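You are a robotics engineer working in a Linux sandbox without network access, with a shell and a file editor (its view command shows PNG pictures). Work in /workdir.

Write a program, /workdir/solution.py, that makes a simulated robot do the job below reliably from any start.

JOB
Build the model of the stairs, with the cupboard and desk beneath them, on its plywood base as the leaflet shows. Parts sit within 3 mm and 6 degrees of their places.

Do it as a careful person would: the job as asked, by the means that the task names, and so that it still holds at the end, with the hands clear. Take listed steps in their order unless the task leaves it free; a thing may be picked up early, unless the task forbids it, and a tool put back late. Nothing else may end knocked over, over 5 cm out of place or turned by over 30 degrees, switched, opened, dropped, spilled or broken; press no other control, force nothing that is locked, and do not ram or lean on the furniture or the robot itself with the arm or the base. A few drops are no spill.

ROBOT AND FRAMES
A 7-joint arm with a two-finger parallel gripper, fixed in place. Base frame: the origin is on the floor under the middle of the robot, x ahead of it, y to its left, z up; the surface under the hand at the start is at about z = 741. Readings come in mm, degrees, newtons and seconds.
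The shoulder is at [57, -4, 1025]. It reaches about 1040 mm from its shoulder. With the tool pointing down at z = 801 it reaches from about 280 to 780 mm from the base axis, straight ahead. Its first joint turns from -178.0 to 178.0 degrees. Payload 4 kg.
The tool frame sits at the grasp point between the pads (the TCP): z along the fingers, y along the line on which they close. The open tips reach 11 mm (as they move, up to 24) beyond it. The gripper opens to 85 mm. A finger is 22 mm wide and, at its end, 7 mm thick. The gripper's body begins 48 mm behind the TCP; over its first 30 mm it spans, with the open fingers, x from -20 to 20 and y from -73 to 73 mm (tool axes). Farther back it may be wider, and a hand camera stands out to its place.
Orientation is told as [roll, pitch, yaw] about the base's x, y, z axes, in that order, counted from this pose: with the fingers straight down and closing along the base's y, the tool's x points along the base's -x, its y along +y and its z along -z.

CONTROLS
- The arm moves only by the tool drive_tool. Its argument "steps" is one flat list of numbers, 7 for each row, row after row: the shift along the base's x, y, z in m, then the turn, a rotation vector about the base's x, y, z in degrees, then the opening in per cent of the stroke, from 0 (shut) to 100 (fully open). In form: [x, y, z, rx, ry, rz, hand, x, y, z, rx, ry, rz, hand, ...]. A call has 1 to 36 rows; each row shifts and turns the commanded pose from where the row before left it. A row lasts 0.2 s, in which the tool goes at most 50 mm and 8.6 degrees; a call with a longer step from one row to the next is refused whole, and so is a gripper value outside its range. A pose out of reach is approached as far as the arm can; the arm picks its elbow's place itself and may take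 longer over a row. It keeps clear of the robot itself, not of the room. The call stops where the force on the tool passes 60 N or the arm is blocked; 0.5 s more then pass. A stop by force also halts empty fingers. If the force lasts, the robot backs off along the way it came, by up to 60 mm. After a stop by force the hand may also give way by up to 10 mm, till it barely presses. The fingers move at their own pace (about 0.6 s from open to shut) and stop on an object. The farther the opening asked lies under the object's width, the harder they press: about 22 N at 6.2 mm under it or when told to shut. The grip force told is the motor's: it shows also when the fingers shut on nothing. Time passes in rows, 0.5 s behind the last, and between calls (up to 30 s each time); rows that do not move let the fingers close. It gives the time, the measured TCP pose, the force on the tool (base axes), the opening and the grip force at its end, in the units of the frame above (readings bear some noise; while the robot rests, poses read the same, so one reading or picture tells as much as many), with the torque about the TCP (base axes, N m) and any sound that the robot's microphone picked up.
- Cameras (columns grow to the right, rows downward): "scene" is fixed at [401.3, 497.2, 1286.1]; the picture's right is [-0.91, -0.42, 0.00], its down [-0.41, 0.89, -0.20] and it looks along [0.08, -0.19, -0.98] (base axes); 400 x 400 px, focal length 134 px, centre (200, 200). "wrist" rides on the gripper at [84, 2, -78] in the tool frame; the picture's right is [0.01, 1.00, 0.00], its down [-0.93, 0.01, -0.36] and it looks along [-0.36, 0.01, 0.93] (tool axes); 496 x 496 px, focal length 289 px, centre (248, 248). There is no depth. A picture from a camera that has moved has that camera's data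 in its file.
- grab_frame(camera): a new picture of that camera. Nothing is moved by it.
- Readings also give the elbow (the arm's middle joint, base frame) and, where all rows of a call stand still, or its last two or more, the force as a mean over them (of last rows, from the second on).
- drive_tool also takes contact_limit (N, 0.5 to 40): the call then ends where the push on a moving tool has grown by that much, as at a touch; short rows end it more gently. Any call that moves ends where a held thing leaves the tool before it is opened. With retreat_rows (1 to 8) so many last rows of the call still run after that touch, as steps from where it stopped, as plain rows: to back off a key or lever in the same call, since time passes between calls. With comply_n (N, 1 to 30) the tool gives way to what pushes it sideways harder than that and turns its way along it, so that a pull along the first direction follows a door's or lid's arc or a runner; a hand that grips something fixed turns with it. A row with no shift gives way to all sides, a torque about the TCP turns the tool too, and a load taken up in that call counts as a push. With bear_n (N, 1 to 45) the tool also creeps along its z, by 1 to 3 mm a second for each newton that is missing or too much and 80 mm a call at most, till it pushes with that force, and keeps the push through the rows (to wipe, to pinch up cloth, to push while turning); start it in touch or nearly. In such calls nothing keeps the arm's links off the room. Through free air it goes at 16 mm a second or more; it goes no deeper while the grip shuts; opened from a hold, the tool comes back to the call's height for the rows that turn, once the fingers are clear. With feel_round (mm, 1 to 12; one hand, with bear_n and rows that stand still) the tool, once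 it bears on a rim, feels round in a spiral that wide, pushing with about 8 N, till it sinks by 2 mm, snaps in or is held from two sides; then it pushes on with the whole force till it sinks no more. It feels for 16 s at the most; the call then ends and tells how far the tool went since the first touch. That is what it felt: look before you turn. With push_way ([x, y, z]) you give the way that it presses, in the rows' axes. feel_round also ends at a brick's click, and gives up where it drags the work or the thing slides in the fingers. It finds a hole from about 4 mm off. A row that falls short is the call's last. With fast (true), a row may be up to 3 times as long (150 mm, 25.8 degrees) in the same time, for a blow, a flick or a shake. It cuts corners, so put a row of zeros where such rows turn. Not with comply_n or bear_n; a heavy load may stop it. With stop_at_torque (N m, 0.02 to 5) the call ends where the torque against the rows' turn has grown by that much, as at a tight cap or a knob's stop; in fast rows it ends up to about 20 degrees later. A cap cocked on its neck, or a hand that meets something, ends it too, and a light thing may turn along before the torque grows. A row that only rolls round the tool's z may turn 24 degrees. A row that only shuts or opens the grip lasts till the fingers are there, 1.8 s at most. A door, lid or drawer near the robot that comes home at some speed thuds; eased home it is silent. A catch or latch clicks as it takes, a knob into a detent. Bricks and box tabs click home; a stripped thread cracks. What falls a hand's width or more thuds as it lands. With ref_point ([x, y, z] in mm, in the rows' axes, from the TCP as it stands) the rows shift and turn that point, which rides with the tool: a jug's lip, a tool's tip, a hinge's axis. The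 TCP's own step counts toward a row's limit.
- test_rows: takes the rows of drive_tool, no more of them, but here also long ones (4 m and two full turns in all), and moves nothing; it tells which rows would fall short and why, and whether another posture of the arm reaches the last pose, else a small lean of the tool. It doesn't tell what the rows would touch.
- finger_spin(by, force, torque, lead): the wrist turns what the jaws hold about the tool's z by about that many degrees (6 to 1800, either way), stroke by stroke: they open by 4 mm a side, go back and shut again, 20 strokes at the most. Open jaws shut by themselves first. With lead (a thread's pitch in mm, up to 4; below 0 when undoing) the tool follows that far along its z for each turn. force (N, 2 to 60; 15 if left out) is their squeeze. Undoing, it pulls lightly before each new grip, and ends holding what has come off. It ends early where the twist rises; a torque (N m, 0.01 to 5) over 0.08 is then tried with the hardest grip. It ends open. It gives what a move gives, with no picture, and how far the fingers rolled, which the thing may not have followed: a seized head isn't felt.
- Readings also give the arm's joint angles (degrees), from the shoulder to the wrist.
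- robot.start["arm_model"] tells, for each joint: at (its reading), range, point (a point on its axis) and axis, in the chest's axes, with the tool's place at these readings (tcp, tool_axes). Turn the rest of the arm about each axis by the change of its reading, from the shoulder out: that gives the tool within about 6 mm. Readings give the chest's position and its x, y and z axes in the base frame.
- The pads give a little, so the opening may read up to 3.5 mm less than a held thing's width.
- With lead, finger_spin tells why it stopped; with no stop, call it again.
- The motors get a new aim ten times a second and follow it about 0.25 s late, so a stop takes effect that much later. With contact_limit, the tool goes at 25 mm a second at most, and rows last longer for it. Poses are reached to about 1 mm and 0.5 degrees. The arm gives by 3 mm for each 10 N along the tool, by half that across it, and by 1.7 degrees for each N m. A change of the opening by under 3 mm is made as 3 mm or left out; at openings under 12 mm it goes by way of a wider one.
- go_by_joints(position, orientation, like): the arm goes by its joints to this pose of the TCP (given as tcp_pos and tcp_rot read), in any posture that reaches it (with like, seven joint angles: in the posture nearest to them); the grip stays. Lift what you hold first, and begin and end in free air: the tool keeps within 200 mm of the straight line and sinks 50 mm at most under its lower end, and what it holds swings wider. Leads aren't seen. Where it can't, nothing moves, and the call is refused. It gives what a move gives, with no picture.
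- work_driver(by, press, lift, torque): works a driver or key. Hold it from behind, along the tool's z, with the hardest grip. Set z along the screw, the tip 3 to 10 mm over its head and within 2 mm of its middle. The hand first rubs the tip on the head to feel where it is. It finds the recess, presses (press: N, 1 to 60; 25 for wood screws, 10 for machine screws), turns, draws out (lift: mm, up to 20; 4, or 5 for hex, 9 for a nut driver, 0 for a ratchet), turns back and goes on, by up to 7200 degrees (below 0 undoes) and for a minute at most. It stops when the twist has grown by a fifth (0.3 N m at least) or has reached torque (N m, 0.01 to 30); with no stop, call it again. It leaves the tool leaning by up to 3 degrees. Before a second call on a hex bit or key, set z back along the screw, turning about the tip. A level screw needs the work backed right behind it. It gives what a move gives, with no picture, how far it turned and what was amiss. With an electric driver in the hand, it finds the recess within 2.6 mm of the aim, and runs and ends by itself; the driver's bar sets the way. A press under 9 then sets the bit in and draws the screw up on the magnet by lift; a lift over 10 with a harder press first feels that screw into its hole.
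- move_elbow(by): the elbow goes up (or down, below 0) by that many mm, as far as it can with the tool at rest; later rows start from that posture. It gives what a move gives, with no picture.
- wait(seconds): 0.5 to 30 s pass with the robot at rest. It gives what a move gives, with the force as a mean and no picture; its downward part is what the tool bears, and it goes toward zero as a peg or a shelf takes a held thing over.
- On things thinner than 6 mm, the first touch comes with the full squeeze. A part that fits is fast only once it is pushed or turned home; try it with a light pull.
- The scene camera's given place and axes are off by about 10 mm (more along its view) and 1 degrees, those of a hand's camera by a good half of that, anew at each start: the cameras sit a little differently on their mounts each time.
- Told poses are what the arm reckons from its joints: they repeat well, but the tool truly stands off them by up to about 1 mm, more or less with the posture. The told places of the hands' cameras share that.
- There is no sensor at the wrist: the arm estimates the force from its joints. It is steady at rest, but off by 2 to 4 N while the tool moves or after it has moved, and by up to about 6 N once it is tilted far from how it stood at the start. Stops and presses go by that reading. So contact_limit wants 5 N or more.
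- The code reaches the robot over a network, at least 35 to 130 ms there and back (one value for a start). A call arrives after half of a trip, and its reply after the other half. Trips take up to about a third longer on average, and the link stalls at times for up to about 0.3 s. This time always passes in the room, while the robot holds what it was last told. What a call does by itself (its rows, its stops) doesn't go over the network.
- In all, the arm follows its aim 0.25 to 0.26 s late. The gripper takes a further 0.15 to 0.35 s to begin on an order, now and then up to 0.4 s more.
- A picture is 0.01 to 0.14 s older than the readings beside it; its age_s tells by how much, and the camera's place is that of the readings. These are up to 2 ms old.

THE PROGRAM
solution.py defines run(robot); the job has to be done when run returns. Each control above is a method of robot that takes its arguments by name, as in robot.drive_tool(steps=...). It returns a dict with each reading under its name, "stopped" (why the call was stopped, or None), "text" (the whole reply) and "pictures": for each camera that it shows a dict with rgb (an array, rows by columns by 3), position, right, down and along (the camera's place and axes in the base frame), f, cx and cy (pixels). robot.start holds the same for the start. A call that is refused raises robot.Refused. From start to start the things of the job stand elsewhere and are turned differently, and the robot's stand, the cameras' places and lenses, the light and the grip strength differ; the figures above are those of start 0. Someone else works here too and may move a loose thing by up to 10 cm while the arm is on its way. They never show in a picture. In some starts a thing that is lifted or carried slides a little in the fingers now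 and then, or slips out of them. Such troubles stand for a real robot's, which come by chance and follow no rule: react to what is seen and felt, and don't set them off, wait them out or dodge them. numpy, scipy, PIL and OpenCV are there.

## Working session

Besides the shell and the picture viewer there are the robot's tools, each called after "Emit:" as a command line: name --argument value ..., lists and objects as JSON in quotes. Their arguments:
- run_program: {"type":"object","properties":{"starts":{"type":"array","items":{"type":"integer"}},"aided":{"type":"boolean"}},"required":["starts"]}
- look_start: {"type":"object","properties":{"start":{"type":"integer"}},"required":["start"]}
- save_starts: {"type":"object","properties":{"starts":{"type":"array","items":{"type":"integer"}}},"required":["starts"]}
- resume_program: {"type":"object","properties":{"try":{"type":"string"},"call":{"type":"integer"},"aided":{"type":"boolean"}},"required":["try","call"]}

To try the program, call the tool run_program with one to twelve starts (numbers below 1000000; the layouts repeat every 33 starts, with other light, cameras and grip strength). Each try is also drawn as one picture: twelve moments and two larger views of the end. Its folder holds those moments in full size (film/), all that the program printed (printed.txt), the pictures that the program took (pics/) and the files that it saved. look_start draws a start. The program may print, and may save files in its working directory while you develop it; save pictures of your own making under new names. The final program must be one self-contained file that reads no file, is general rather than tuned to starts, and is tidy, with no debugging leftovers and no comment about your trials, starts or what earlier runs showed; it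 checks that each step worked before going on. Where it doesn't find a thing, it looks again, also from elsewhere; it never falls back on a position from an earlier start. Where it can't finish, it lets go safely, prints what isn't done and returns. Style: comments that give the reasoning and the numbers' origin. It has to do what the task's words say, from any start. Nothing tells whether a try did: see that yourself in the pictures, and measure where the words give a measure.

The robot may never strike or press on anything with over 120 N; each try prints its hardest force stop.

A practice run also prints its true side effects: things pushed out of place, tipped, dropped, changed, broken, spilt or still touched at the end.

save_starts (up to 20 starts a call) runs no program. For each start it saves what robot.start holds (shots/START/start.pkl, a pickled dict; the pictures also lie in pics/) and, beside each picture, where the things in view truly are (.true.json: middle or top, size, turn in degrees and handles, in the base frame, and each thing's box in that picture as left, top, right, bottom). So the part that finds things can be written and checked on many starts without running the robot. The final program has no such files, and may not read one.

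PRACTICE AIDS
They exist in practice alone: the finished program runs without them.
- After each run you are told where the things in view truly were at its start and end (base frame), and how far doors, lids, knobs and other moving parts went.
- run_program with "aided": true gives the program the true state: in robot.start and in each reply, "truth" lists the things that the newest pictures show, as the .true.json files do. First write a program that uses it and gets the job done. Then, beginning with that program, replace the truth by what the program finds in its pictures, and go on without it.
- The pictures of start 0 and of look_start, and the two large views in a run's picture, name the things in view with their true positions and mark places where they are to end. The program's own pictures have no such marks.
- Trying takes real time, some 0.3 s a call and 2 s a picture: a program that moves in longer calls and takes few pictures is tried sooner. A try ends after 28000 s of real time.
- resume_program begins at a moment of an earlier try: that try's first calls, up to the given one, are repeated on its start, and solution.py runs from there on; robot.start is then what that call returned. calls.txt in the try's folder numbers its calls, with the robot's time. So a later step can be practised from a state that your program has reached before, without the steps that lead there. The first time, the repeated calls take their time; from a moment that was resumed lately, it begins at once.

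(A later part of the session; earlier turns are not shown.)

```bash
cd /workdir; cat src/60* src/70*
```

```text
# ----------------------------------------------------------------------------
# Moving among the things on the bench.
# ----------------------------------------------------------------------------

class Trouble(Exception):
    """A step did not work as planned."""


class Replan(Trouble):
    """A part lies otherwise than was thought, and its pose has been put right."""


class Stuck(Trouble):
    """There is no plan for a step."""


class Room:
    """Clearance tests against (shape, pose) obstacles and the bench top, whose pose is `top`."""

    ENOUGH = 20.0

    def __init__(self, obstacles, top):
        self.obstacles, self.level = obstacles, inv(top)[2]
        corners = [apply(T, shape.corners) for shape, T in obstacles]
        self.low = np.array([c.min(0) for c in corners]) - self.ENOUGH
        self.high = np.array([c.max(0) for c in corners]) + self.ENOUGH

    def height(self, points):
        return (points @ self.level[:3]).min() + self.level[3]

    def gap(self, points):
        least = self.ENOUGH
        for k in np.flatnonzero(((self.low < points.max(0)) & (self.high > points.min(0))).all(1)):
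            shape, T = self.obstacles[k]
            local = apply(inv(T), points)
            local = local[((local > shape.low - least) & (local < shape.high + least)).all(1)]
            if len(local):
                least = min(least, shape.distance(local).min())
        return least

    def bears(self, points, margin):
        """Whether a body with these points touches something, give or take the margin."""
        return -margin < self.height(points) and min(self.height(points), self.gap(points)) < margin

    def arm_gap(self, T):
        """For the hand's body and the forearm. Their sizes are estimates, so 6 mm are taken off."""
        axis = along_line(wrist_of(T) + SHOULDER, posture(T)[1], 25)
        points = np.vstack([apply(T, HAND_BODY)] + [axis + 50 * side for side in (EX, -EX, EY, -EY, EZ, -EZ)])
        return min(self.gap(points), self.height(points)) - 6

    def hand_gap(self, T, cloud):
        """For the whole arm, with `cloud` for the fingers and what they hold."""
        points = apply(T, cloud)
        return min(self.gap(points), self.height(points), self.arm_gap(T))


class Mover:
    """Knows where things are and takes the hand from place to place without touching them."""

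    def __init__(self, robot, parts):
        self.arm, self.parts = Arm(robot), parts
        self.base = self.leaflet = None
        self.held = self.in_hand = None      # the part between the fingers and its pose in the tool frame
        self.handled = None                  # the part that the hand last went for
        self.unknown = []                    # space that has not been looked at yet

    @property
    def top(self):
        return self.base @ shift(z=-BASE_THICK)

    def on_mat(self, T):
        x, y, _ = apply(inv(self.top), T[:3, 3])
        return MAT_X[0] + 40 < x < MAT_X[1] - 40 and MAT_Y[0] + 30 < y < MAT_Y[1] - 100

    def things(self, but=()):
        """The base, the leaflet and the parts at rest, as (shape, pose)."""
        found = [(BASE, self.base), (LEAFLET, self.leaflet)]
        found += [(p.shape, p.pose) for p in self.parts if p is not self.held and p not in but]
        return [(shape, T) for shape, T in found if T is not None]

    def blockers(self, but=()):
        """All that may hide something from the hand's camera just now."""
        held = [] if self.held is None or self.held in but else [(self.held.shape, self.arm.tool @ self.in_hand)]
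        return self.things(but) + held + [(rack, self.base) for rack in RACKS]

    def room(self, but=()):
        fixed = [(shape, self.base) for shape in RACKS + SURROUNDINGS + self.unknown]
        return Room(self.things(but) + fixed, self.top)

    def load(self):
        fingers = finger_cloud(round(max(self.arm.opening, self.arm.grip)))
        return fingers if self.held is None else np.vstack([fingers, apply(self.in_hand, self.held.shape.cloud)])

    def route(self, goal):
        """Up, across and down, as low as leaves 12 mm all round. None if there is no such way."""
        room, cloud, start = self.room(), self.load(), self.arm.aim

        def free(A, B, margin):
            return all(slack(T) > least and room.hand_gap(T, cloud) > margin for T in swing(A, B, 14))
        least = min(slack(start), 0) - 3
        leaving, arriving = (min(room.hand_gap(T, cloud) - 1.5, 5) for T in (start, goal))
        for height in np.arange(min(start[2, 3], goal[2, 3]), self.top[2, 3] + 480, 15):
            A, B = (within_reach(shift(z=max(height - T[2, 3], 0)) @ T) for T in (start, goal))
            if free(A, B, 12):
                return [start, A, B, goal] if free(start, A, leaving) and free(goal, B, arriving) else None
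        return None

    def travel(self, goal, corners=None):
        for _ in range(3):
            corners = corners or self.route(goal)
            if corners is None:
                raise Trouble("there is no free way for the arm")
            path = []
            for A, B in zip(corners, corners[1:]):
                if not np.allclose(A, B):
                    leg = swing(A, B, 40 if self.held is None else 30)
                    path += leg + leg[-1:]        # a still row, or the lagging arm would cut the corner
            arrived = self.arm.glide(path or [goal])
            self.check_hold()
            self.raise_elbow()
            if arrived:
                return
            corners = None
        raise Trouble("the arm does not get to its place")

    def check_hold(self):
        arm, part = self.arm, self.held
        if part is not None and (arm.opening < 1.5 or "left the tool" in str(arm.stopped)):
            part.pose, self.held = arm.tool @ self.in_hand, None
            raise Trouble(f"the {part.kind.name} slipped out of the fingers")

    def raise_elbow(self):
        """The elbow swings aside near a joint's stop and stays there; the reach tests want it up."""
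        arm = self.arm
        sunk = posture(arm.tool)[1][2] - arm.elbow[2]
        if sunk > 25 and slack(arm.tool) > 20:
            with contextlib.suppress(arm.robot.Refused):
                arm.note(arm.robot.move_elbow(by=float(sunk)))

    def look_at(self, point, distance, heading, slant=21.0, target=None):
        """A picture of a point, from as near to the wanted viewpoint as reach and room allow.

        The camera stands on the `heading` side and looks down `slant` off the vertical (21 with the fingers
        straight down). Viewpoints from which the `target` part is hidden are passed over.
        """
        room, cloud, camera = self.room(), self.load(), self.arm.camera @ self.arm.mount
        blockers = self.things([target])
        sights = np.array([point]) if target is None else apply(target.pose, target.shape.skin[::5])
        choices = itertools.product(range(-180, 180, 20), (0, -10, -21, -35, -50, 12), (0, 30, 70, 120, 190))
        cost = {c: abs(c[0]) / 40 + abs(c[1]) / 12 + c[2] / 40 for c in choices}
        best = (np.inf, None)
        for choice in sorted(cost, key=cost.get):
            if cost[choice] >= best[0]:
                break
            T = hand_axes(heading + choice[0], slant + choice[1] - 21)
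            T = pose(point - apply(T @ camera, (distance + choice[2]) * EZ)) @ T
            if slack(T) > 2 and room.hand_gap(T, cloud) > 13:
                hidden = np.mean(~in_sight(sights, (T @ camera)[:3, 3], blockers))
                if cost[choice] + 8 * hidden < best[0]:
                    corners = self.route(T)
                    best = (cost[choice] + 8 * hidden, corners) if corners else best
        if best[1] is None:
            raise Trouble("the camera cannot be brought there")
        self.travel(best[1][-1], best[1])
        return self.arm.view()


# ----------------------------------------------------------------------------
# Getting to know the bench: the base, the camera's mount, the leaflet, the parts.
# ----------------------------------------------------------------------------

# Till they have been found, parts as high as a string may stand anywhere round the base, and the leaflet behind it.
UNSEEN = [Shape("white", [solid], spacing=100.0) for solid in (
    fitting(-360, 90, 380, 680, 170), fitting(350, 90, 360, 680, 115), fitting(0, -170, 340, 160, 115),
    Solid([(x, y, z - BASE_THICK) for x in (-380, 380) for y, z in ((70, 0), (220, 270), (430, 270), (430, 0))]))]


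class Finder(Mover):

    def heading(self, angle):
        """A bearing in the model frame as a bearing in the robot's."""
        return bearing(self.base[:2, 0]) + angle

    def unfold(self):
        """Start from the elbow-up posture, high over the bench, with the camera on the hand's far side."""
        arm = self.arm
        azimuth = bearing(arm.tool[:3, 3] - SHOULDER)
        high = apply(turn(azimuth * EZ), (400, 0, 70)) + SHOULDER
        arm.glide([shift(z=high[2] - arm.aim[2, 3]) @ arm.aim])
        T = pose(high) @ hand_axes(azimuth)
        arm.note(arm.robot.go_by_joints(position=high.tolist(), orientation=[0.0, 0.0, float(wrap(azimuth + 180))],
                                        like=[float(j) for j in posture(T)[0]]))
        arm.aim = arm.tool

    def find_base(self):
        """Roughly, from the fixed camera; if that fails, with the hand's camera from all along the bench."""
        def best_in(views):
            survey = Survey(views, shift(z=741), (50, 800), (-450, 750))
            fits = [fit(BASE, T @ turn(half * EZ), views, [9, 9, 10, 0.5, 0.5, 3], reaches=(3, 2, 1.5, 1.5))
                    for T in survey.candidates(BASE, shift(z=BASE_THICK), 360, 5) for half in (0, 180)]
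            return max(((f.support * colour_match(BASE, f.pose, views), f.pose) for f in fits
                        if apply(inv(f.pose), SHOULDER)[1] < 0), key=lambda scored: scored[0])
        score, self.base = best_in([View(self.arm.picture("scene"))])
        self.unfold()
        self.unknown = UNSEEN

    def refit_base(self, views, freedom, mount_freedom, reaches=(6, 4, 2.5, 1.5, 1.5)):
        found = fit(BASE, self.base, views, freedom, pose(self.base[:3, 3]), self.things()[1:], reaches, mount_freedom)
        self.base, self.arm.mount[:] = found.pose, self.arm.mount @ found.mount
        return found

    def calibrate(self):
        """The camera sits some 5 mm off its told place. Views of the base from all sides show by how much."""
        arm = self.arm
        self.base = pose(self.base[:3, 3]) @ turn(self.heading(0) * EZ)
        views = [self.look_at(self.base[:3, 3], 310, self.heading(90))]
        starts = [self.base @ shift(x, y) for x in (-24, -8, 8, 24) for y in (-24, -12, 0, 12, 24)]
        self.base = max((fit(BASE, T, views, [15, 15, 15, 1e-4, 1e-4, 3], reaches=(10, 6, 4, 2.5, 1.5)) for T in starts),
                        key=lambda f: f.support).pose
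        for x, distance, angle, slant in ((0, 310, 220, 21), (-30, 290, 170, 5), (0, 300, -40, 21), (40, 240, 10, 40),
                                          (-50, 215, 0, 21), (60, 215, 90, 21), (55, 215, 180, 21)):
            views.append(self.look_at(apply(self.base, x * EX), distance, self.heading(angle), slant))
            self.refit_base(views, [5, 5, 5, 1e-4, 1e-4, 1], [5, 5, 5, 0.7, 0.7, 0.7], (14, 10, 6, 4, 2.5, 1.5))

        # Pictures tell the camera's height over the base, but only a touch tells the fingers'.
        arm.grip = 13.0
        above = self.base @ shift(45, -10, tip_reach(arm.grip) + 14) @ hand_axes(180)
        self.travel(above)
        if arm.drive(straight(above, shift(z=-24) @ above, 1.5), contact_limit=6):
            raise Trouble("the base is not where it seems to be")
        error = shift(z=apply(inv(self.base) @ arm.tool, tip_reach(arm.opening) * EZ)[2])
        arm.glide([above])
        told = above @ arm.camera
        self.base, arm.mount[:] = error @ self.base, inv(told) @ error @ told @ arm.mount
        found = self.refit_base(views, [2, 2, 1e-4, 1e-4, 1e-4, 0.5], [2, 2, 2, 0.3, 0.3, 0.3])
        note("calibrated", found.support, error[2, 3], ps(self.base), ps(arm.mount))

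    def overview(self):
        """Pictures of the whole mat from above."""
        self.arm.grip = STROKE
        spots = [(x, -130) for x in (0, -220, -420)] + [(x, 110) for x in (-420, -220, 0, 200, 380)]
        spots = apply(self.top, [(x, y, 0) for x, y in spots + [(380, -130), (200, -130)]])
        return [self.look_at(spot, 340, bearing(spot - SHOULDER), 8) for spot in spots]

    def find_leaflet(self, views):
        """The hand has to keep off the leaflet. Its lower corners are bright inside and dark outside."""
        rim = [(x, 0, 0, 1) for x in range(-195, 196, 39)] + [(210 * s, h, -s, 0) for s in (-1, 1) for h in (15, 35, 55)]
        x, h, dx, dh = np.transpose(rim)
        sheet = shift(z=5.4) @ turn(60 * EX)
        inside, outside = (apply(sheet, np.c_[x + step * dx, h + step * dh, 0 * x]) for step in (6, -6))
        places = np.array(list(itertools.product(range(-200, 200, 5), range(70, 300, 4), [0])))
        scored = []
        for yaw in np.arange(-30, 30.1, 1.5):
            points = apply(self.top, apply(turn(yaw * EZ), np.array([inside, outside]))[:, None] + places[:, None])
            score = np.zeros(len(places))
            for view in views:
                uv = view.project(points)
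                (a, a_free), (b, b_free) = ([sample(image, p) for image in (view.rgb[..., 1], view.free)] for p in uv)
                score += (np.log((a + 9.0) / (b + 9.0)).clip(-0.7, 0.7) * (a_free & b_free)).sum(1)
            scored.append((score.max(), self.top @ shift(*places[score.argmax()]) @ turn(yaw * EZ)))
        start = max(scored, key=lambda s: s[0])[1]
        found = fit(LEAFLET, start, views, [5, 5, 0.5, 0.3, 0.3, 2], pose(start[:3, 3]))
        note("leaflet", found.support, ps(inv(self.top) @ found.pose))
        self.leaflet = found.pose

    def survey(self, views, xs, ys):
        for view in views:
            view.blot_out(LEAFLET, self.leaflet)       # its drawings look like parts
            view.blot_edges(self.blockers())
        return Survey(views, self.top, xs, ys)

    def matches(self, survey, shape, rests, keep):
        """(score, pose) for the places where a shape may lie as in one of the rests, the best first."""
        things, blockers, room, scored = self.things(), self.blockers(), self.room(), []
        for rest in rests:
            upright_post = not shape.flat_sided and abs(rest[2, 2]) > 0.9
            for T in survey.candidates(shape, rest, 0 if upright_post else 360, keep):
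                if room.bears(apply(T, shape.cloud), 12) and not overlaps(shape, T, things):
                    near = best_views(survey.views, shape, T, blockers)
                    scored += [rate(shape, T, near, blockers, tilted) for tilted in (False, True)]
        return sorted(scored, key=lambda s: -s[0])

    def find_parts(self, views):
        """Give poses to as many parts as the views show."""
        # Parts with more features go first, so that a plainer shape is not laid on them.
        survey = self.survey(views, MAT_X, MAT_Y)
        for kind in (OPEN_STRINGS, WALL_STRINGS, CUPBOARDS, WELLS, NEWELS, BALUSTERS, TREADS, LIDS, LEGS, RAILS):
            wanted = [p for p in self.parts if p.kind is kind]
            for score, T in self.matches(survey, kind.shape, kind.rests, len(wanted) + 6):
                if not overlaps(kind.shape, T, self.things()):
                    note("found" if wanted else "   next", kind.name, score, ps(inv(self.top) @ T))
                    if not wanted or score < 0.45:
                        break
                    wanted.pop(0).pose = kind.nearest_twin(T, self.top @ kind.rests[0])

    def hunt(self, kind, views, xs, ys):
        """The score and the pose of the best match for a part that may lie on any face, anywhere, or be propped up."""
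        survey, shape = self.survey(views, xs, ys), kind.shape
        blockers, room, best = self.blockers(), self.room(), (0.0, None)
        for heights in ((0, 9, 18), range(30, 180, 13)):      # on the mat, a rack or the base; else on the model
            if best[0] < 0.6:
                rests = kind.rests + [shift(z=height) @ face for face in kind.faces for height in heights]
                for _, start in self.matches(survey, shape, rests, 3)[:8:2]:
                    score, T = polish(shape, start, best_views(views, shape, start, blockers), blockers)
                    if score > best[0] and room.bears(apply(T, shape.cloud), 4) and not overlaps(shape, T, blockers):
                        best = score, T
        note(" hunt", [view.id for view in views], best[0], best[1] is not None and ps(inv(self.top) @ best[1]))
        if best[1] is not None:
            for view in views: mark(view, shape, best[1])
        return best

    def rise(self):
        """Open the empty hand and take it straight up, over the height of any loose part."""
        arm = self.arm
        arm.glide(swing(arm.aim, shift(z=max(self.top[2, 3] + 210 - arm.aim[2, 3], 0)) @ arm.aim, 25))
        arm.grip = STROKE

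    def look_round(self, spot, distance):
        return [self.look_at(spot, distance, bearing(spot - SHOULDER) + side, 25) for side in (-80, 0, 80)]

    def look_model_over(self):
        """Pictures of the model from its open sides."""
        return [self.look_at(apply(self.base, (x, -20, z)), 270, self.heading(angle), slant) for x, z, angle, slant in
                ((-50, 70, -140, 50), (40, 50, -100, 65), (60, 50, -30, 65), (50, 170, -60, 45))]

    def find_again(self, part):
        """Look round the place where a part was last, and failing that everywhere. A close look has to confirm it."""
        def patch(spot, half):
            return [(middle - half, middle + half) for middle in apply(inv(self.top), spot)[:2]]
        self.rise()
        last, part.pose, part.fitted, views = part.pose, None, False, []
        for nearby in (True, False, False)[last is None:]:
            if nearby:
                spot = apply(self.top, apply(inv(self.top) @ last, part.shape.centre) * (1, 1, 0))
                views, area = self.look_round(spot, 320), patch(spot, 220)
            elif len(views) < 10:
                views, area = views + self.look_model_over() + self.overview(), (MAT_X, MAT_Y)
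            score, T = self.hunt(part.kind, views, *area)
            if score > 0.3:
                spot = apply(T, part.shape.centre)
                views += self.look_round(spot, 150 + part.shape.radius)
                score, T = self.hunt(part.kind, views[-3:], *patch(spot, part.shape.radius + 30))
                if score > 0.42:
                    part.pose = part.kind.nearest_twin(T, self.top if last is None else last)
                    return
        raise Trouble(f"the {part.kind.name} cannot be found")


def rate(shape, T, views, blockers, tilted):
    """Fit a shape and score it by its edges and its colour. A free tilt flatters the fit, so it costs a little."""
    tilt = 5 if tilted else 0.2
    found = fit(shape, T, views, [3, 3, 3, tilt, tilt, 4], None, blockers, (4, 3, 2, 1.5, 1.5))
    colour = min(1.0, colour_match(shape, found.pose, views, blockers) / 0.6)
    return found.support * colour * ramp(found.count, 0, 60) - 0.03 * tilted, found.pose


def polish(shape, T, views, blockers):
    """Like rate, from a rough start: turn, tip and shift the shape for as long as that betters its score."""
    best, gain = rate(shape, T, views, blockers, True), 1.0
    while gain > 0.01:
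        score, T = best
        centre = apply(T, shape.centre)
        moves = [(turn(yaw * EZ, centre), False) for yaw in (0, 180)]
        moves += [(turn(angle * axis, centre), True) for angle in (12, 28) for axis in circle(0, 0, 0, 1, 6)]
        moves += [(pose(step * axis), True) for step in (-7, 7) for axis in T[:3, :3].T]
        best = max([best] + [rate(shape, M @ T, views, blockers, tilted) for M, tilted in moves], key=lambda s: s[0])
        gain = best[0] - score
    return best


def overlaps(shape, T, things):
    """Whether a shape would reach into one of the things, or lie under it."""
    points = apply(T, shape.skin[::2])
    inside = np.any([other.distance(apply(inv(U), points)) < -0.7 for other, U in things], 0)
    same = any(norm(apply(U, other.centre) - apply(T, shape.centre)) < 12 for other, U in things)
    return same or inside.mean() > 0.12 or in_sight(points, points[0] + 1e3 * EZ, things).mean() < 0.3


def best_views(views, shape, T, blockers):
    """The four views that show most of a shape, the best last."""
    points = apply(T, shape.skin[::4])
    return sorted(views, key=lambda view: view.shows(points, blockers).mean() / norm(view.eye - points.mean(0)))[-4:]
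```

```bash
cd /workdir; cat src/80*
```

```text
# ----------------------------------------------------------------------------
# Taking parts.
# ----------------------------------------------------------------------------

Access = collections.namedtuple("Access", "cost twin opening")
Plan = collections.namedtuple("Plan", "cost grip pick place")
Stop = collections.namedtuple("Stop", "cost release rest put take")
Push = collections.namedtuple("Push", "cost path before after")     # the part's poses round the path's last step
NO_ACCESS = Access(np.inf, None, None)
PUSHER_OPENING = 13.0


def best_plan(kind, picks, places):
    """The grip that best serves both for taking a part and for putting it down, or None."""
    best = Plan(np.inf, None, None, None)
    for k, grip in enumerate(kind.grips):
        if grip.cost + 1 < best.cost and grip.cost + picks(k).cost < best.cost:
            best = min(best, Plan(grip.cost + picks(k).cost + places(k).cost, grip, picks(k), places(k)),
                       key=lambda plan: plan.cost)
    return best if best.grip else None


class Picker(Finder):

    def access(self, room, T, kind, grip, sides=()):
        """The best way for the hand to hold a part at pose T by a grip, and to come or go with open fingers."""
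        options = []
        for k, twin in enumerate(kind.twins):
            tool = T @ twin @ grip.pose
            # The tips may skim the mat: the arm gives way by a millimetre for 2 N.
            if norm(wrist_of(tool)) > LONGEST or room.height(apply(tool, finger_cloud(grip.width))) < -1.2:
                continue
            spare = min(slack(tool), slack(shift(z=kind.entry + 22) @ tool), slack(tool @ shift(z=-35)))
            if spare > 0:
                off_side = min((abs(wrap(bearing(tool[:2, 0]) - self.heading(s))) for s in sides), default=0)
                awkward = angle_between(tool[:3, 2], -EZ) / 60 + abs(posture(tool)[0][6]) / 300 + ramp(spare, 20, 0)
                reversed_ = k > 0 and kind.shape.flat_sided
                options.append((awkward + off_side / 60 + 1.2 * reversed_, twin, tool))
        best = NO_ACCESS
        for cost, twin, tool in sorted(options, key=lambda option: option[0]):
            way = [tool @ shift(z=-back) for back in (0, 12, 24, 40)]
            if cost < best.cost and room.gap(apply(tool, finger_cloud(grip.width))) > 0.2 and all(
                    room.arm_gap(U) > 0 for U in way[::3]):
                for play in (8, 5, 3):
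                    opening = grip.width + 2 * play
                    gap = min(play, *(room.gap(apply(U, finger_cloud(opening))) for U in way))
                    if room.height(apply(tool, finger_cloud(opening))) > -1.5 and gap > 0.5:
                        best = min(best, Access(cost + 4 / (gap + 0.5), twin, opening), key=lambda a: a.cost)
        return best

    def holds(self, part, T, room=None, sides=()):
        """The access to a part at pose T, as a function of the grip's number."""
        room = room or self.room([part])
        return functools.cache(lambda k: self.access(room, T, part.kind, part.kind.grips[k], sides))

    def final_holds(self, part):
        holds = self.holds(part, self.base @ part.place @ part.release, sides=part.kind.camera)
        return lambda k: NO_ACCESS if part.kind.grips[k].rough else holds(k)

    def grip_cost(self, part, T):
        """How hard it is to pick a part up at all, were it at pose T."""
        plan = best_plan(part.kind, self.holds(part, T), lambda k: Access(0, None, None))
        return plan.cost if plan else np.inf

    def remeasure(self, part, views):
        """Refine a resting part's pose. The newest view alone has to bear it out: the part may have been moved."""
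        blockers = self.blockers([part])
        freedom = [4, 4, 1, 1, 1, 4] if len(views) == 1 else [3, 3, 2, 1, 1, 3]
        found = fit(part.shape, part.pose, views, freedom, blockers=blockers)
        newest = fit(part.shape, found.pose, views[-1:], [0.3] * 6, blockers=blockers, reaches=(1.5,))
        colour = colour_match(part.shape, found.pose, views[-1:], blockers)
        note(" remeasure", views[-1].id, found.support, newest.support, int(newest.count), colour, ps(inv(self.base) @ found.pose))
        mark(views[-1], part.shape, found.pose)
        if newest.support * min(1.0, colour / 0.5) < 0.3:
            raise Trouble(f"the {part.kind.name} is not where it was")
        part.pose = found.pose
        if part.kind.decoy is not None and len(views) == 1:
            other = fit(part.shape, found.pose @ part.kind.decoy, views, freedom, blockers=blockers)
            note(" decoy", other.support * colour_match(part.shape, other.pose, views, blockers), found.support * colour)
            if other.support * colour_match(part.shape, other.pose, views, blockers) > found.support * colour + 0.04:
                part.pose = other.pose
                raise Replan(f"the {part.kind.name} lies the other way round")

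    def pick(self, part, plan):
        arm, grip, self.handled = self.arm, plan.grip, part
        part.pose = part.pose @ plan.pick.twin
        note("pick", part.kind.name, plan.cost, grip.cost, plan.pick.cost, plan.place.cost, plan.pick.opening, plan.place.opening, ps(grip.pose))

        # The camera on its way in cannot tell depth from a shift along the pads; a look from the side can.
        tool = part.pose @ grip.pose
        side = bearing(tool[:2, 0]) - np.copysign(80, posture(tool)[0][6])
        arm.grip = STROKE
        views = [self.look_at(apply(part.pose, part.shape.centre), 130 + part.shape.radius, side, 35, part)]
        self.remeasure(part, views)
        overlap = tip_reach(grip.width) - apply(inv(grip.pose), part.shape.cloud)[:, 2].min()
        back = shift(z=-min(overlap, 25) - 12)
        arm.grip = plan.pick.opening
        self.travel(part.pose @ grip.pose @ back)
        views.append(arm.view())
        self.remeasure(part, views)

        tool = part.pose @ grip.pose
        arrived = arm.drive([tool @ back] + straight(tool @ back, tool, 5), contact_limit=8)
        note(" at", ps(inv(tool) @ arm.tool), arm.force)
        if arrived or norm((arm.tool - tool)[:3, 3]) < 2:
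            arm.set_grip(0)
        note(" shut", arm.opening, ps(inv(tool) @ arm.tool), arm.force, arm.robot.last["finger_force"])
        if not -min(4.5, grip.width / 2) < arm.opening - grip.width < 2.5:
            self.withdraw(plan.pick.opening)
            raise Trouble(f"the fingers did not close on the {part.kind.name}")
        self.held, self.taken = part, (part.pose, plan.pick.opening)
        self.in_hand = self.gripped = inv(grip.pose)
        arm.glide(straight(arm.aim, shift(z=24) @ arm.aim, 6))
        self.measure_held()

    def measure_held(self):
        """See how the part sits in the hand. The pads fix it across their faces, but it may slide down and turn."""
        self.check_hold()
        view, shape, blockers = self.arm.view(), self.held.shape, self.blockers([self.held])
        pads = view.tool @ shift(z=tip_reach(view.opening) - 10)
        before, down = inv(pads) @ view.tool @ self.gripped, unit(-pads[2, :3] * (1, 0, 1))

        def slid(found):
            slide = inv(pads) @ found.pose @ inv(before)
            return norm(slide[:3, 3]) + norm(turn_between(np.eye(4), slide))

        def tried(slide, start):
            return fit(shape, pads @ slide @ inv(pads) @ start, [view], [0.5, 0.4, 0.6, 0.5, 0.8, 0.4], pads, blockers,
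                       (4, 2.5, 1.5, 1.5))
        drops, asides = [pose(d * down) for d in range(0, 16, 3)], [pose(d * np.cross(EY, down)) for d in range(-6, 7, 3)]
        turns, cants = [turn(a * EY) for a in range(-12, 13, 3)], [turn(a * EX) for a in range(-6, 7, 3)]
        found = tried(np.eye(4), pads @ before)
        for shifts, twists in ((drops, turns), (asides, turns[2:-2]), ([inv(drops[1])] + drops[:2], cants)):
            # Edges behind the part bear out many a pose by chance, so a slide has to be seen clearly.
            found = max([found] + [tried(A @ B, found.pose) for A in shifts for B in twists if not np.allclose(A, B)],
                        key=lambda f: f.support - 0.03 * np.sqrt(slid(f)))
        note(" held", view.id, found.support, int(found.count), ps(inv(pads) @ found.pose @ inv(before)), view.opening, against(view, self.held, found.pose))
        mark(view, self.held.shape, found.pose)
        if found.support < 0.35:
            raise Trouble(f"the {self.held.kind.name} has turned in the fingers")
        self.in_hand = inv(view.tool) @ found.pose
        if slid(found) > 2:
            self.gripped = self.in_hand
        return view

    def withdraw(self, opening):
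        self.arm.set_grip(opening)
        self.arm.glide(straight(self.arm.aim, self.arm.aim @ shift(z=-35), 9))

    def let_go(self, opening):
        arm, part = self.arm, self.held
        part.pose, self.held = arm.tool @ self.in_hand, None
        arm.drive([pose(arm.tool[:3, 3], arm.aim[:3, :3])])      # the arm stops pushing before the fingers part
        self.withdraw(opening)

    def set_down(self, T, opening):
        """Lower the held part to a pose till it touches, and let go."""
        arm = self.arm
        self.travel(shift(z=30) @ T @ inv(self.in_hand))
        with contextlib.suppress(Trouble):
            self.measure_held()
        if self.held is not None:
            tool = T @ inv(self.in_hand)
            arm.drive(straight(shift(z=20) @ tool, shift(z=-6) @ tool, 2), contact_limit=5)
            note(" down", ps(inv(tool) @ arm.tool), arm.force, bool(arm.stopped))
            self.let_go(opening)

    def free_spots(self, part):
        """Places on the bare mat for a part: near it, roomy and within easy reach, the best first."""
        others = np.vstack([apply(inv(self.top) @ T, other.cloud) for other, T in self.blockers([part])])[:, :2]
        size, spots = norm((part.shape.high - part.shape.centre)[:2]) if part.shape.flat_sided else part.shape.radius, []
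        for spot in itertools.product(range(-480, 481, 30), range(-170, 200, 30)):
            free, place = norm(others - spot).min() - size, apply(self.top, (*spot, 0))
            if free > 10:
                strain = abs(norm((place - SHOULDER)[:2]) - 520) / 100
                spots.append((norm(place - part.pose[:3, 3]) / 300 + 40 / free + strain ** 2, spot))
        return [self.top @ shift(*spot) for _, spot in sorted(spots)]

    def stopovers(self, part):
        """Places to put a part down for a new grip, the best first: (pose at release, pose at rest)."""
        kind = part.kind
        if kind is RAILS:
            # On the emptied ladder the hand can lean far enough to stand the rail up. Its bar
            # rights itself from 43 degrees, so the hand need not lie down all the way.
            for roll, skew, y in itertools.product((33, 36, 39), (0, 15, -15, 30, -30, 45, -45), (-10, 20, -40, 50, -70)):
                for side, sign in itertools.product((0, 180), (-1, 1)):
                    T = self.top @ shift(301, y, 15) @ turn((side + skew) * EZ)
                    yield T @ shift(z=1.8) @ turn(sign * roll * EX) @ inv(RAIL_AXES), T @ inv(RAIL_AXES)
            return
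        spots = self.free_spots(part)
        for k, (release, rest) in enumerate(kind.layings):
            for spot in spots[:3 if k > 1 else 6]:
                places = [spot @ turn(yaw * EZ) for yaw in range(0, 360, 20)]
                for T in sorted(places, key=lambda T: norm(turn_between(part.pose, T @ rest))):
                    yield T @ release, T @ rest

    def regrip(self, part, suits=lambda T: True):
        """Move a part to a pose that suits and from which it can be taken for its place. False if there is no way.

        A fallen part may need more than one such move, for each turns it by a quarter at most.
        """
        kind, room = part.kind, self.room([part])
        here, onward = self.holds(part, part.pose), self.final_holds(part)
        if np.isinf(self.grip_cost(part, part.pose)):
            return False
        stops = [Stop(k / 50, release, rest, self.holds(part, release, room), self.holds(part, rest, room))
                 for k, (release, rest) in enumerate(self.stopovers(part))]

        def ways():
            for stop in stops:
                first = best_plan(kind, here, stop.put)
                second = first and best_plan(kind, onward, stop.take)
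                if second and suits(stop.rest):
                    yield first.cost + second.cost + stop.cost, first, stop

        def by_another_stop(holds):
            plans = [(best_plan(kind, holds, stop.take), stop) for stop in stops]
            return functools.cache(lambda k: Access(min(
                (plan.cost + stop.put(k).cost for plan, stop in plans if plan), default=np.inf), None, None))
        for moves in range(3):
            onward = by_another_stop(onward) if moves else onward
            best = min(itertools.islice(ways(), 12), key=lambda way: way[0], default=None)
            if best:
                _, plan, stop = best
                note("stopover", best[0], moves, ps(inv(self.base) @ stop.release))
                self.pick(part, plan)
                self.set_down(stop.release @ plan.place.twin, plan.place.opening)
                part.pose = stop.rest
                return True
        return False

    def clear_way(self, part):
        """Set aside a loose part that keeps the hand from this one. False if that would not help."""
        def frees(other, T):
            T, other.pose = other.pose, T
            cost, other.pose = self.grip_cost(part, part.pose), T
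            return cost < np.inf
        loose = [p for p in self.parts if p is not part and not p.fitted and p.pose is not None]
        return any(frees(other, None) and self.regrip(other, functools.partial(frees, other)) for other in loose)

    def settled(self, shape, level):
        """How a flat part comes to rest on mat and racks, from a pose on the mat that may cut through them."""
        points = apply(inv(self.base) @ level, np.vstack([shape.cloud, shape.skin, shape.edges[:, 0]]))
        ground = np.full(len(points), -BASE_THICK)
        for bar in (bar for rack in RACKS for bar in rack.solids):
            over = bar.distance(points * (1, 1, 0) + (1 - BASE_THICK) * EZ) < 0
            ground[over] = np.maximum(ground[over], bar.corners[:, 2].max())
        centre = apply(inv(self.base) @ level, shape.centre)
        arms = np.c_[np.ones(len(points)), (points - centre)[:, :2]]
        lift, dx, dy = linprog([1, 0, 0], -arms, points[:, 2] - ground, bounds=(None, None)).x
        return self.base @ shift(z=lift) @ turn(np.degrees([dy, -dx, 0]), centre) @ inv(self.base) @ level

    def pushes(self, room, part):
        """Pushes on the sides of a flat part along which it meets nothing.

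        A push through the middle goes straight. One at a distance y from it also turns the part, by y / r**2
        a millimetre, where r is the part's mean radius (the usual model of sliding with friction).
        """
        shape, T = part.shape, part.pose
        points, spin = apply(T, shape.cloud), np.degrees(1 / (0.55 * shape.radius) ** 2)
        up = part.kind.up(T)
        level = turn(turn_onto(up, EZ), apply(T, shape.centre)) @ T
        level = shift(z=-room.height(apply(level, shape.corners))) @ level
        others = Room(self.things([part]), self.top)
        least = min(others.gap(points) - 0.5, 8)
        for side, share in itertools.product((0, 90, 180, 270), (0, -0.6, 0.6)):
            middle = pose(apply(T, shape.centre)) @ turn((bearing(level[:2, 0]) + side) * EZ)
            local = apply(inv(middle), points)
            y = share * local[:, 1].max()
            near = local[abs(local[:, 1] - y) < FINGER_WIDTH / 2]
            edge = near[near[:, 0] < near[:, 0].min() + 4].min(0)
            path = [middle @ shift(edge[0], y + np.sign(y) * FINGER_WIDTH / 2, edge[2])]
            step, M, before = middle @ shift(x=10) @ turn(-10 * y * spin * EZ) @ inv(middle), np.eye(4), T
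            for n in range(1, 6 if share else 19):
                M = step @ M
                after = self.settled(shape, M @ level)
                climbs = apply(after - before, shape.centre)[2] > 2 or up @ middle[:3, 0] < -0.1
                if climbs or others.gap(apply(after, shape.cloud)) < least or not self.on_mat(after):
                    break
                path = path + [M @ path[0]]
                if n in (2, 3, 5, 8, 12, 18):
                    # Where a part is turned or ends propped up, the outcome is less sure.
                    yield Push(n / 5 + 1.5 * abs(share) + norm(turn_between(M @ level, after)) / 10, path, before, after)
                before = after

    def pusher_path(self, room, part, path):
        """The tool's poses that bring the nearly shut fingertips along a pusher's poses, or None."""
        fingers, ahead, foot = finger_cloud(PUSHER_OPENING), path[0][:3, 0], room.height(path[0][None, :3, 3])
        outward = np.cross(unit((path[0][:3, 3] - SHOULDER) * (1, 1, 0)), EZ)
        tilts = [outward * a for a in (0, 10, 20, 30, 40)] + [v * a for a in (15, 25) for v in circle(0, 0, 0, 1, 8)]
        for tilt, quarter, height in itertools.product(tilts, (180, 0, 90, 270), (max(foot - 3, 0), foot + 1.5)):
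            tool = pose(path[0][:3, 3]) @ turn(tilt) @ hand_axes(bearing(ahead) + quarter)
            tool = tool @ shift(z=-tip_reach(PUSHER_OPENING))
            tool = shift(z=height - room.height(apply(tool, fingers))) @ tool
            way_in = np.vstack([fingers - back * EZ for back in (0, 15, 35)])
            while part.shape.distance(apply(inv(part.pose) @ tool, way_in)).min() < 4:
                tool = pose(-2 * ahead) @ tool
            tools = [tool @ shift(z=-35), tool] + [pose((U - path[0])[:3, 3] + 5 * ahead) @ tool for U in path]
            if all(slack(U) > 0 and room.gap(apply(U, fingers)) > 0.5 and room.arm_gap(U) > 2 for U in tools):
                return tools
        return None

    def push(self, part):
        """Push a flat part that cannot be gripped where it lies to a better place. False if there is no way to."""
        arm, room, self.handled = self.arm, self.room([part]), part
        options = sorted(self.pushes(room, part), key=lambda option: option.cost)

        def strain(option):
            reach = norm((option.after[:3, 3] - SHOULDER)[:2])
            return abs(reach - 550) / 5 - room.gap(apply(option.after, part.shape.cloud)) - option.cost

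        # Best is a push that is enough even if it falls a step short; next, the one that eases things most.
        cost, tools, T = np.inf, None, None
        for option in options:
            way = option.cost + 2 < cost and self.pusher_path(room, part, option.path)
            if way:
                total = self.grip_cost(part, option.before)
                if np.isinf(total):
                    total = 1000 + strain(option)
                else:
                    total = option.cost + max(total, self.grip_cost(part, option.after))
                if total < cost:
                    cost, tools, T = total, way, option.after
        if tools is None:
            return False
        note("slide", cost < 500, len(tools) - 3, ps(inv(self.top) @ part.pose), ps(inv(self.top) @ T), ps(inv(self.top) @ tools[1]))
        arm.grip = PUSHER_OPENING
        self.travel(tools[0])
        self.remeasure(part, [arm.view()])
        if arm.drive(straight(tools[0], tools[1], 5), contact_limit=8) or norm((arm.tool - tools[1])[:3, 3]) < 2:
            arm.drive(tools[2:], contact_limit=12)
        note(" slid", arm.force, ps(inv(tools[-1]) @ arm.tool))
        clear = pose(0.4 * (tools[-2] - tools[-1])[:3, 3]) @ arm.aim
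        arm.glide([clear, clear, clear @ shift(z=-35)])
        part.pose = T
        self.find_again(part)
        return True
```

```bash
cd /workdir; cat src/90*; cat tools/e2.py tools/e3.py tools/devlog.py tools/ed.py tools/res.py tools/sm.py
```

```text
# ----------------------------------------------------------------------------
# Building.
# ----------------------------------------------------------------------------

# Where a part is aimed, try by try. Slots leave 0.3 mm a side, which is about as true as the arm lands.
AIMS = [(0, 0)] * 3 + [circle(0, 0, 0, radius, n)[k, :2] for radius, n in ((0.6, 4), (1.2, 6)) for k in range(n)]


def is_small(shape, off):
    """Whether an offset lies well inside the job's 3 mm and 6 degrees. A round post may be turned any way."""
    angle = norm(turn_between(np.eye(4), off)) if shape.flat_sided else angle_between(off[:3, 2], EZ)
    return norm(apply(off, shape.centre) - shape.centre) < 2.5 and angle < 4


class Builder(Picker):

    def sight(self, part, view):
        """The model frame as this view shows it, so that the arm's and the camera's errors cancel."""
        members = [(BASE, np.eye(4))] + [(p.shape, inv(self.base) @ p.pose) for p in self.parts if p.fitted]
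        found = fit(Group(members), self.base, [view], [1.5, 1.5, 0.3, 0.05, 0.05, 0.4], self.base @ part.place,
                    self.blockers(), (4, 2.5, 1.5, 1.5))
        note(" sight", view.id, found.support, int(found.count), ps(inv(self.base @ part.place) @ found.pose @ part.place))
        for shape, T in members:
            mark(view, shape, found.pose @ T)
        return found.pose

    def swung(self, tread, view, model):
        """How far a tread's free hole is off the string's under it: till its post is in, it swings on its pin."""
        found = fit(TREAD, model @ inv(self.base) @ tread.pose, [view], [0.3, 0.3, 0.05, 0.05, 0.05, 3],
                    model @ tread.place @ shift(y=STRING_Y), self.blockers([tread]))
        tread.pose = self.base @ inv(model) @ found.pose
        off = apply(inv(model @ tread.place) @ found.pose, -STRING_Y * EY)[:2] + (0, STRING_Y)
        note(" swung", found.support, int(found.count), off)
        return off

    def seat(self, part, plan):
        """Lower the held part onto its pins or into its slots. Where it stops high, lift it, look and aim anew."""
        arm, entry, model = self.arm, part.kind.entry, self.base
        place, home = part.place @ part.release @ plan.place.twin, min(entry / 3, 3)

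        def tool_at(height, aside=(0, 0)):
            return model @ shift(*aside, height) @ place @ inv(self.in_hand)

        def height():
            self.check_hold()
            return (inv(model) @ arm.tool @ self.in_hand - place)[2, 3]
        self.travel(tool_at(entry + 16))
        for aim in [None] + AIMS:
            view = self.measure_held()
            model = self.sight(part, view)
            mouth = np.zeros(2) if part.shape.flat_sided else self.swung(part.mates[0], view, model)
            arm.glide([tool_at(entry + 3, mouth + (0 if aim is None else aim))])
            self.check_hold()
            note(" hover", ps(inv(model) @ arm.tool @ self.in_hand @ inv(pose((0, 0, 0), place[:3, :3])) - pose(place[:3, 3], np.zeros((3, 3)))), arm.force)
            if aim is None:
                continue
            path = []
            if mouth.any():
                # The tenon enters the tread and then brings it round over the string's hole.
                path = straight(arm.aim, tool_at(entry - 3, mouth + aim), 1.5) + [tool_at(entry - 4.5, aim)] * 2
            arm.drive(path + straight(path[-1] if path else arm.aim, tool_at(-7, aim), 1.5), contact_limit=6)
            note(" down", ps(inv(model) @ arm.tool @ self.in_hand @ inv(pose((0, 0, 0), place[:3, :3])) - pose(place[:3, 3], np.zeros((3, 3)))), arm.force, bool(arm.stopped))
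            if height() > home:
                arm.drive([arm.aim] * 2, bear_n=part.kind.push, feel_round=2.5, push_way=[0, 0, -1])
                arm.aim = arm.tool
                note(" felt", ps(inv(model) @ arm.tool @ self.in_hand @ inv(pose((0, 0, 0), place[:3, :3])) - pose(place[:3, 3], np.zeros((3, 3)))), arm.force, bool(arm.stopped))
            if height() < home:
                return self.let_go(plan.place.opening)
            arm.glide([shift(z=max(entry - height(), 0) + 3) @ arm.aim])
        raise Trouble(f"the {part.kind.name} does not go in")

    def inspect(self, part):
        """See that the part is in its place. If the first glance leaves a doubt, look from all round."""
        def in_place(score, T):
            off = inv(goal) @ part.kind.nearest_twin(T, goal)
            note("INSPECT", part.kind.name, score, ps(off), against(view, part, goal))
            part.fitted = score > 0.45 and is_small(part.shape, off)
            part.pose = self.base @ part.place @ (np.eye(4) if part.fitted and part.kind is not TREADS else off)
            return part.fitted
        view = self.arm.view()
        goal, blockers = self.sight(part, view) @ part.place, self.blockers([part])
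        found = fit(part.shape, goal, [view], [1, 1, 1, 1, 1, 2], blockers=blockers)
        mark(view, part.shape, found.pose)
        if not in_place(found.support, found.pose):
            self.rise()
            views = self.look_round(apply(goal, part.shape.centre), 150 + part.shape.radius)
            score, T = polish(part.shape, goal, views, blockers)
            for view in views: mark(view, part.shape, T)
            if not in_place(score, T):
                raise (Replan if score > 0.55 else Trouble)(f"the {part.kind.name} does not sit in its place")

    def alike(self, part):
        """The loose parts that can stand in for a part. One that lies on the model or on another has to go first."""
        def on_top(p):
            points = apply(p.pose, p.shape.skin)
            return in_sight(points, points[0] - 1e4 * EZ, self.things([p])).mean() < 0.9
        loose = [p for p in self.parts if p.kind is part.kind and not p.fitted and p.pose is not None]
        return list(filter(on_top, loose)) or loose

    def choose(self, part):
        """Let the like part that is easiest to get at be this one. Gives its plan, or None."""
        final = self.final_holds(part)
        plans = [(best_plan(p.kind, self.holds(p, p.pose), final), p) for p in self.alike(part)]
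        plan, best = min(plans, key=lambda option: option[0].cost if option[0] else np.inf)
        part.pose, best.pose = best.pose, part.pose
        return plan

    def bring_within_reach(self, part):
        """For a part that no grip takes straight to its place."""
        for move, T in itertools.product((self.regrip, self.push, self.clear_way), [p.pose for p in self.alike(part)]):
            other = next(p for p in self.parts if p.pose is T)
            part.pose, other.pose = other.pose, part.pose
            if move(part):
                return
        raise Stuck(f"the {part.kind.name} lies where the hand cannot take it")

    def fit_part(self, part):
        self.handled, lost, last = part, part.pose is None, None
        for _ in range(12):
            try:
                if self.held is not None:
                    self.set_down(*self.taken)
                if lost:
                    self.find_again(self.handled)
                plan, lost = self.choose(part), False
                if plan:
                    self.pick(part, plan)
                    self.seat(part, plan)
                    return self.inspect(part)
                self.bring_within_reach(part)
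            except Trouble as trouble:
                note("TROUBLE", trouble)
                print(f"Trying again: {trouble}.")
                if self.handled.pose is None or isinstance(trouble, Stuck) and str(trouble) == last:
                    raise
                last = str(trouble)
                lost = not isinstance(trouble, Replan)
        raise Trouble(f"the {part.kind.name} could not be fitted")

    def prepare(self):
        self.find_base()
        self.calibrate()
        views = self.overview()
        self.find_leaflet(views)
        self.find_parts(views)
        self.unknown = []

    def review(self):
        """Look the model over from its open sides, for a later step may have upset an earlier part."""
        self.rise()
        views = self.look_model_over()
        for part in self.parts:
            goal = self.base @ part.place
            found = fit(part.shape, goal, views, [1, 1, 1, 1, 1, 2], blockers=self.blockers([part]))
            note("REVIEW", part.kind.name, found.support, int(found.count), ps(inv(goal) @ found.pose), min((against(v, part, goal) for v in views), key=lambda s: len(s) or 999))
            for view in views: mark(view, part.shape, found.pose)


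def run(robot):
    builder = Builder(robot, leaflet_steps())
    try:
        builder.prepare()
        for part in builder.parts:
            builder.fit_part(part)
        builder.review()
    except Trouble as trouble:
        print(f"Stopped: {trouble}.")

def run(robot):
    b=begin(robot)
    try:
        if not RESUME: b.prepare()
        for k,p in enumerate(b.parts):
            if not p.fitted:
                checkpoint(b,str(k));b.fit_part(p)
        checkpoint(b,'19');b.review()
    except Exception: note(traceback.format_exc());print(traceback.format_exc()[-100:])
    checkpoint(b,'end');finish(b)
# aims off by 1.4 mm, to try the feeling
_rng=np.random.default_rng(1);_seat=Builder.seat
def _seat2(self,part,plan):
    a=_rng.uniform(0,6.28);AIMS[0]=1.4*np.array([np.cos(a),np.sin(a)]);note(' aim off',AIMS[0]);return _seat(self,part,plan)
Builder.seat=_seat2


# ---- DEV ----
import pickle, time, traceback, os, base64
np.set_printoptions(precision=2,suppress=True,linewidth=200)
LOG=[];CHECK={};RESUME=None
class Spy:
    def __init__(s,r): s.r=r; s.n=0; s.start=r.start; s.Refused=r.Refused; s.last=r.start; s.truth=None
    def __getattr__(s,k):
        f=getattr(s.r,k)
        def g(**kw):
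            s.n+=1
            try: o=f(**kw)
            except s.r.Refused as e: note('REFUSED',k,e); raise
            if o.get('truth') is not None: s.truth=o['truth']
            if k!='grab_frame':
                s.last=o
                extra=[l for l in o['text'].split('\n') if l.split(':')[0] not in('t','tcp_pos','tcp_rot','force','torque','opening','finger_force','joint angles','elbow','chest position','chest axes') and not l.startswith('joints allow') and 'as much as was asked' not in l and 'mean' not in l[:30] and l.strip()]
                if extra or k!='drive_tool': note(f'  [{s.n}]',k,' / '.join(extra)[:300])
            return o
        return g
_view=Arm.view
def _logged(self):
    v=_view(self); v.id=len(LOG); v.truth=self.robot.truth
    LOG.append(dict(jpg=cv2.imencode('.jpg',v.rgb,[1,93,cv2.IMWRITE_JPEG_SAMPLING_FACTOR,cv2.IMWRITE_JPEG_SAMPLING_FACTOR_444])[1],f=v.f,told=v.told,tool=v.tool,opening=v.opening,call=self.robot.n,truth=self.robot.truth))
    return v
Arm.view=_logged
def checkpoint(b,name):
    a=b.arm;CHECK[name]=dict(call=a.robot.n,aim=a.aim,grip=a.grip,camera=a.camera,mount=a.mount.copy(),parts=[(p.pose,p.fitted) for p in b.parts],held=b.parts.index(b.held) if b.held else None,
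        own={k:(tuple(v) if isinstance(v,Grip) else v) for k,v in vars(b).items() if k not in('arm','parts','held','unknown','handled')})
    note('== checkpoint',name,'call',a.robot.n,'t',a.robot.last['t'],'real',int(time.time()-T0))
def begin(robot):
    global T0;T0=time.time()
    robot=Spy(robot)
    if not RESUME: return Builder(robot,leaflet_steps())
    c=pickle.loads(base64.b64decode(RESUME));robot.n=c['call'];robot.start=robot.wait(seconds=.5)
    b=Builder(robot,leaflet_steps());restore(b,c);return b
def restore(b,c):
    a=b.arm;a.aim,a.grip,a.camera,a.mount=c['aim'],c['grip'],c['camera'],c['mount'];vars(b).update(c['own'])
    for p,(T,f) in zip(b.parts,c['parts']): p.pose,p.fitted=T,f
    b.held=None if c['held'] is None else b.parts[c['held']];b.unknown=[]
def finish(b):
    open('notes.txt','w').write('\n'.join(NOTES)+'\n')
    pickle.dump(dict(log=LOG,base=b.base,mount=b.arm.mount,marks=MARKS,check=CHECK),open('log.pkl','wb'))
def sub(f,*pairs):
    import glob
    f,=glob.glob(f'/workdir/src/{f}*');s=open(f).read()
    for a,b in zip(pairs[::2],pairs[1::2]):
        if isinstance(a,tuple):
            i=s.index(a[0]);j=s.index(a[1],i) if a[1] else len(s);s=s[:i]+b+s[j:]
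        else:
            assert s.count(a)==1,(s.count(a),a);s=s.replace(a,b)
    open(f,'w').write(s)
# res.py RUN CHECKPOINT : append the saved state to solution.py, print the call number
import sys,pickle,base64
c=pickle.load(open(f'/workdir/runs/{sys.argv[1]}/log.pkl','rb'))['check'][sys.argv[2]]
open('/workdir/solution.py','a').write(f"\nRESUME={base64.b64encode(pickle.dumps(c))!r}\n");print('call',c['call'])
# sm.py RUN... : one line a part: tries, troubles
import sys,glob,re
for a in sys.argv[1:]:
  for d in sorted(glob.glob(f'/workdir/runs/{a}*')):
    try: L=open(d+'/notes.txt').read().split('\n')
    except OSError: continue
    f=[float(re.search(r' (-?\d\.\d\d) ',l)[1]) for l in L if l.startswith('found')][:19];nx=[float(re.search(r' (-?\d\.\d\d) ',l)[1]) for l in L if l.startswith('   next')]
    out=f"{d.split('/')[-1]} found {len(f)} min {min(f,default=0)} false {max(nx,default=0)} |";rv=[]
    for l in L:
        if l.startswith('== check'): out+=f" {l.split()[2]}:"+(l.split()[-1] if 'end' in l else '')
        elif l.startswith(' down'): out+='.'
        elif l.startswith('stopover'): out+='R'
        elif l.startswith('slide'): out+='S'
        elif l.startswith(' held'):
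            v=[float(x) for x in re.search(r'\((.*?)\)',l)[1].replace('|','').split()]
            if sum(x*x for x in v)>6: out+=f"~{l.split()[1]}"
        elif l.startswith('TROUBLE'): out+='['+' '.join(l.split()[-4:])+']'
        elif l.startswith('REVIEW'):
            v=[float(x) for x in re.search(r'\((.*?)\)',l)[1].replace('|','').split()];rv.append((float(re.search(r' (\d\.\d\d) ',l)[1]),sum(x*x for x in v[:3])**.5,sum(x*x for x in v[3:])**.5))
        elif 'Error' in l or 'Trouble:' in l or 'REFUSED' in l: out+=' !!'+l[-70:]
    if rv: out+=' review sup %.2f off %.1f rot %.1f'%(min(r[0] for r in rv),max(r[1] for r in rv),max(r[2] for r in rv))
    print(re.sub(r' \d+:\.(?= )','',out))
```

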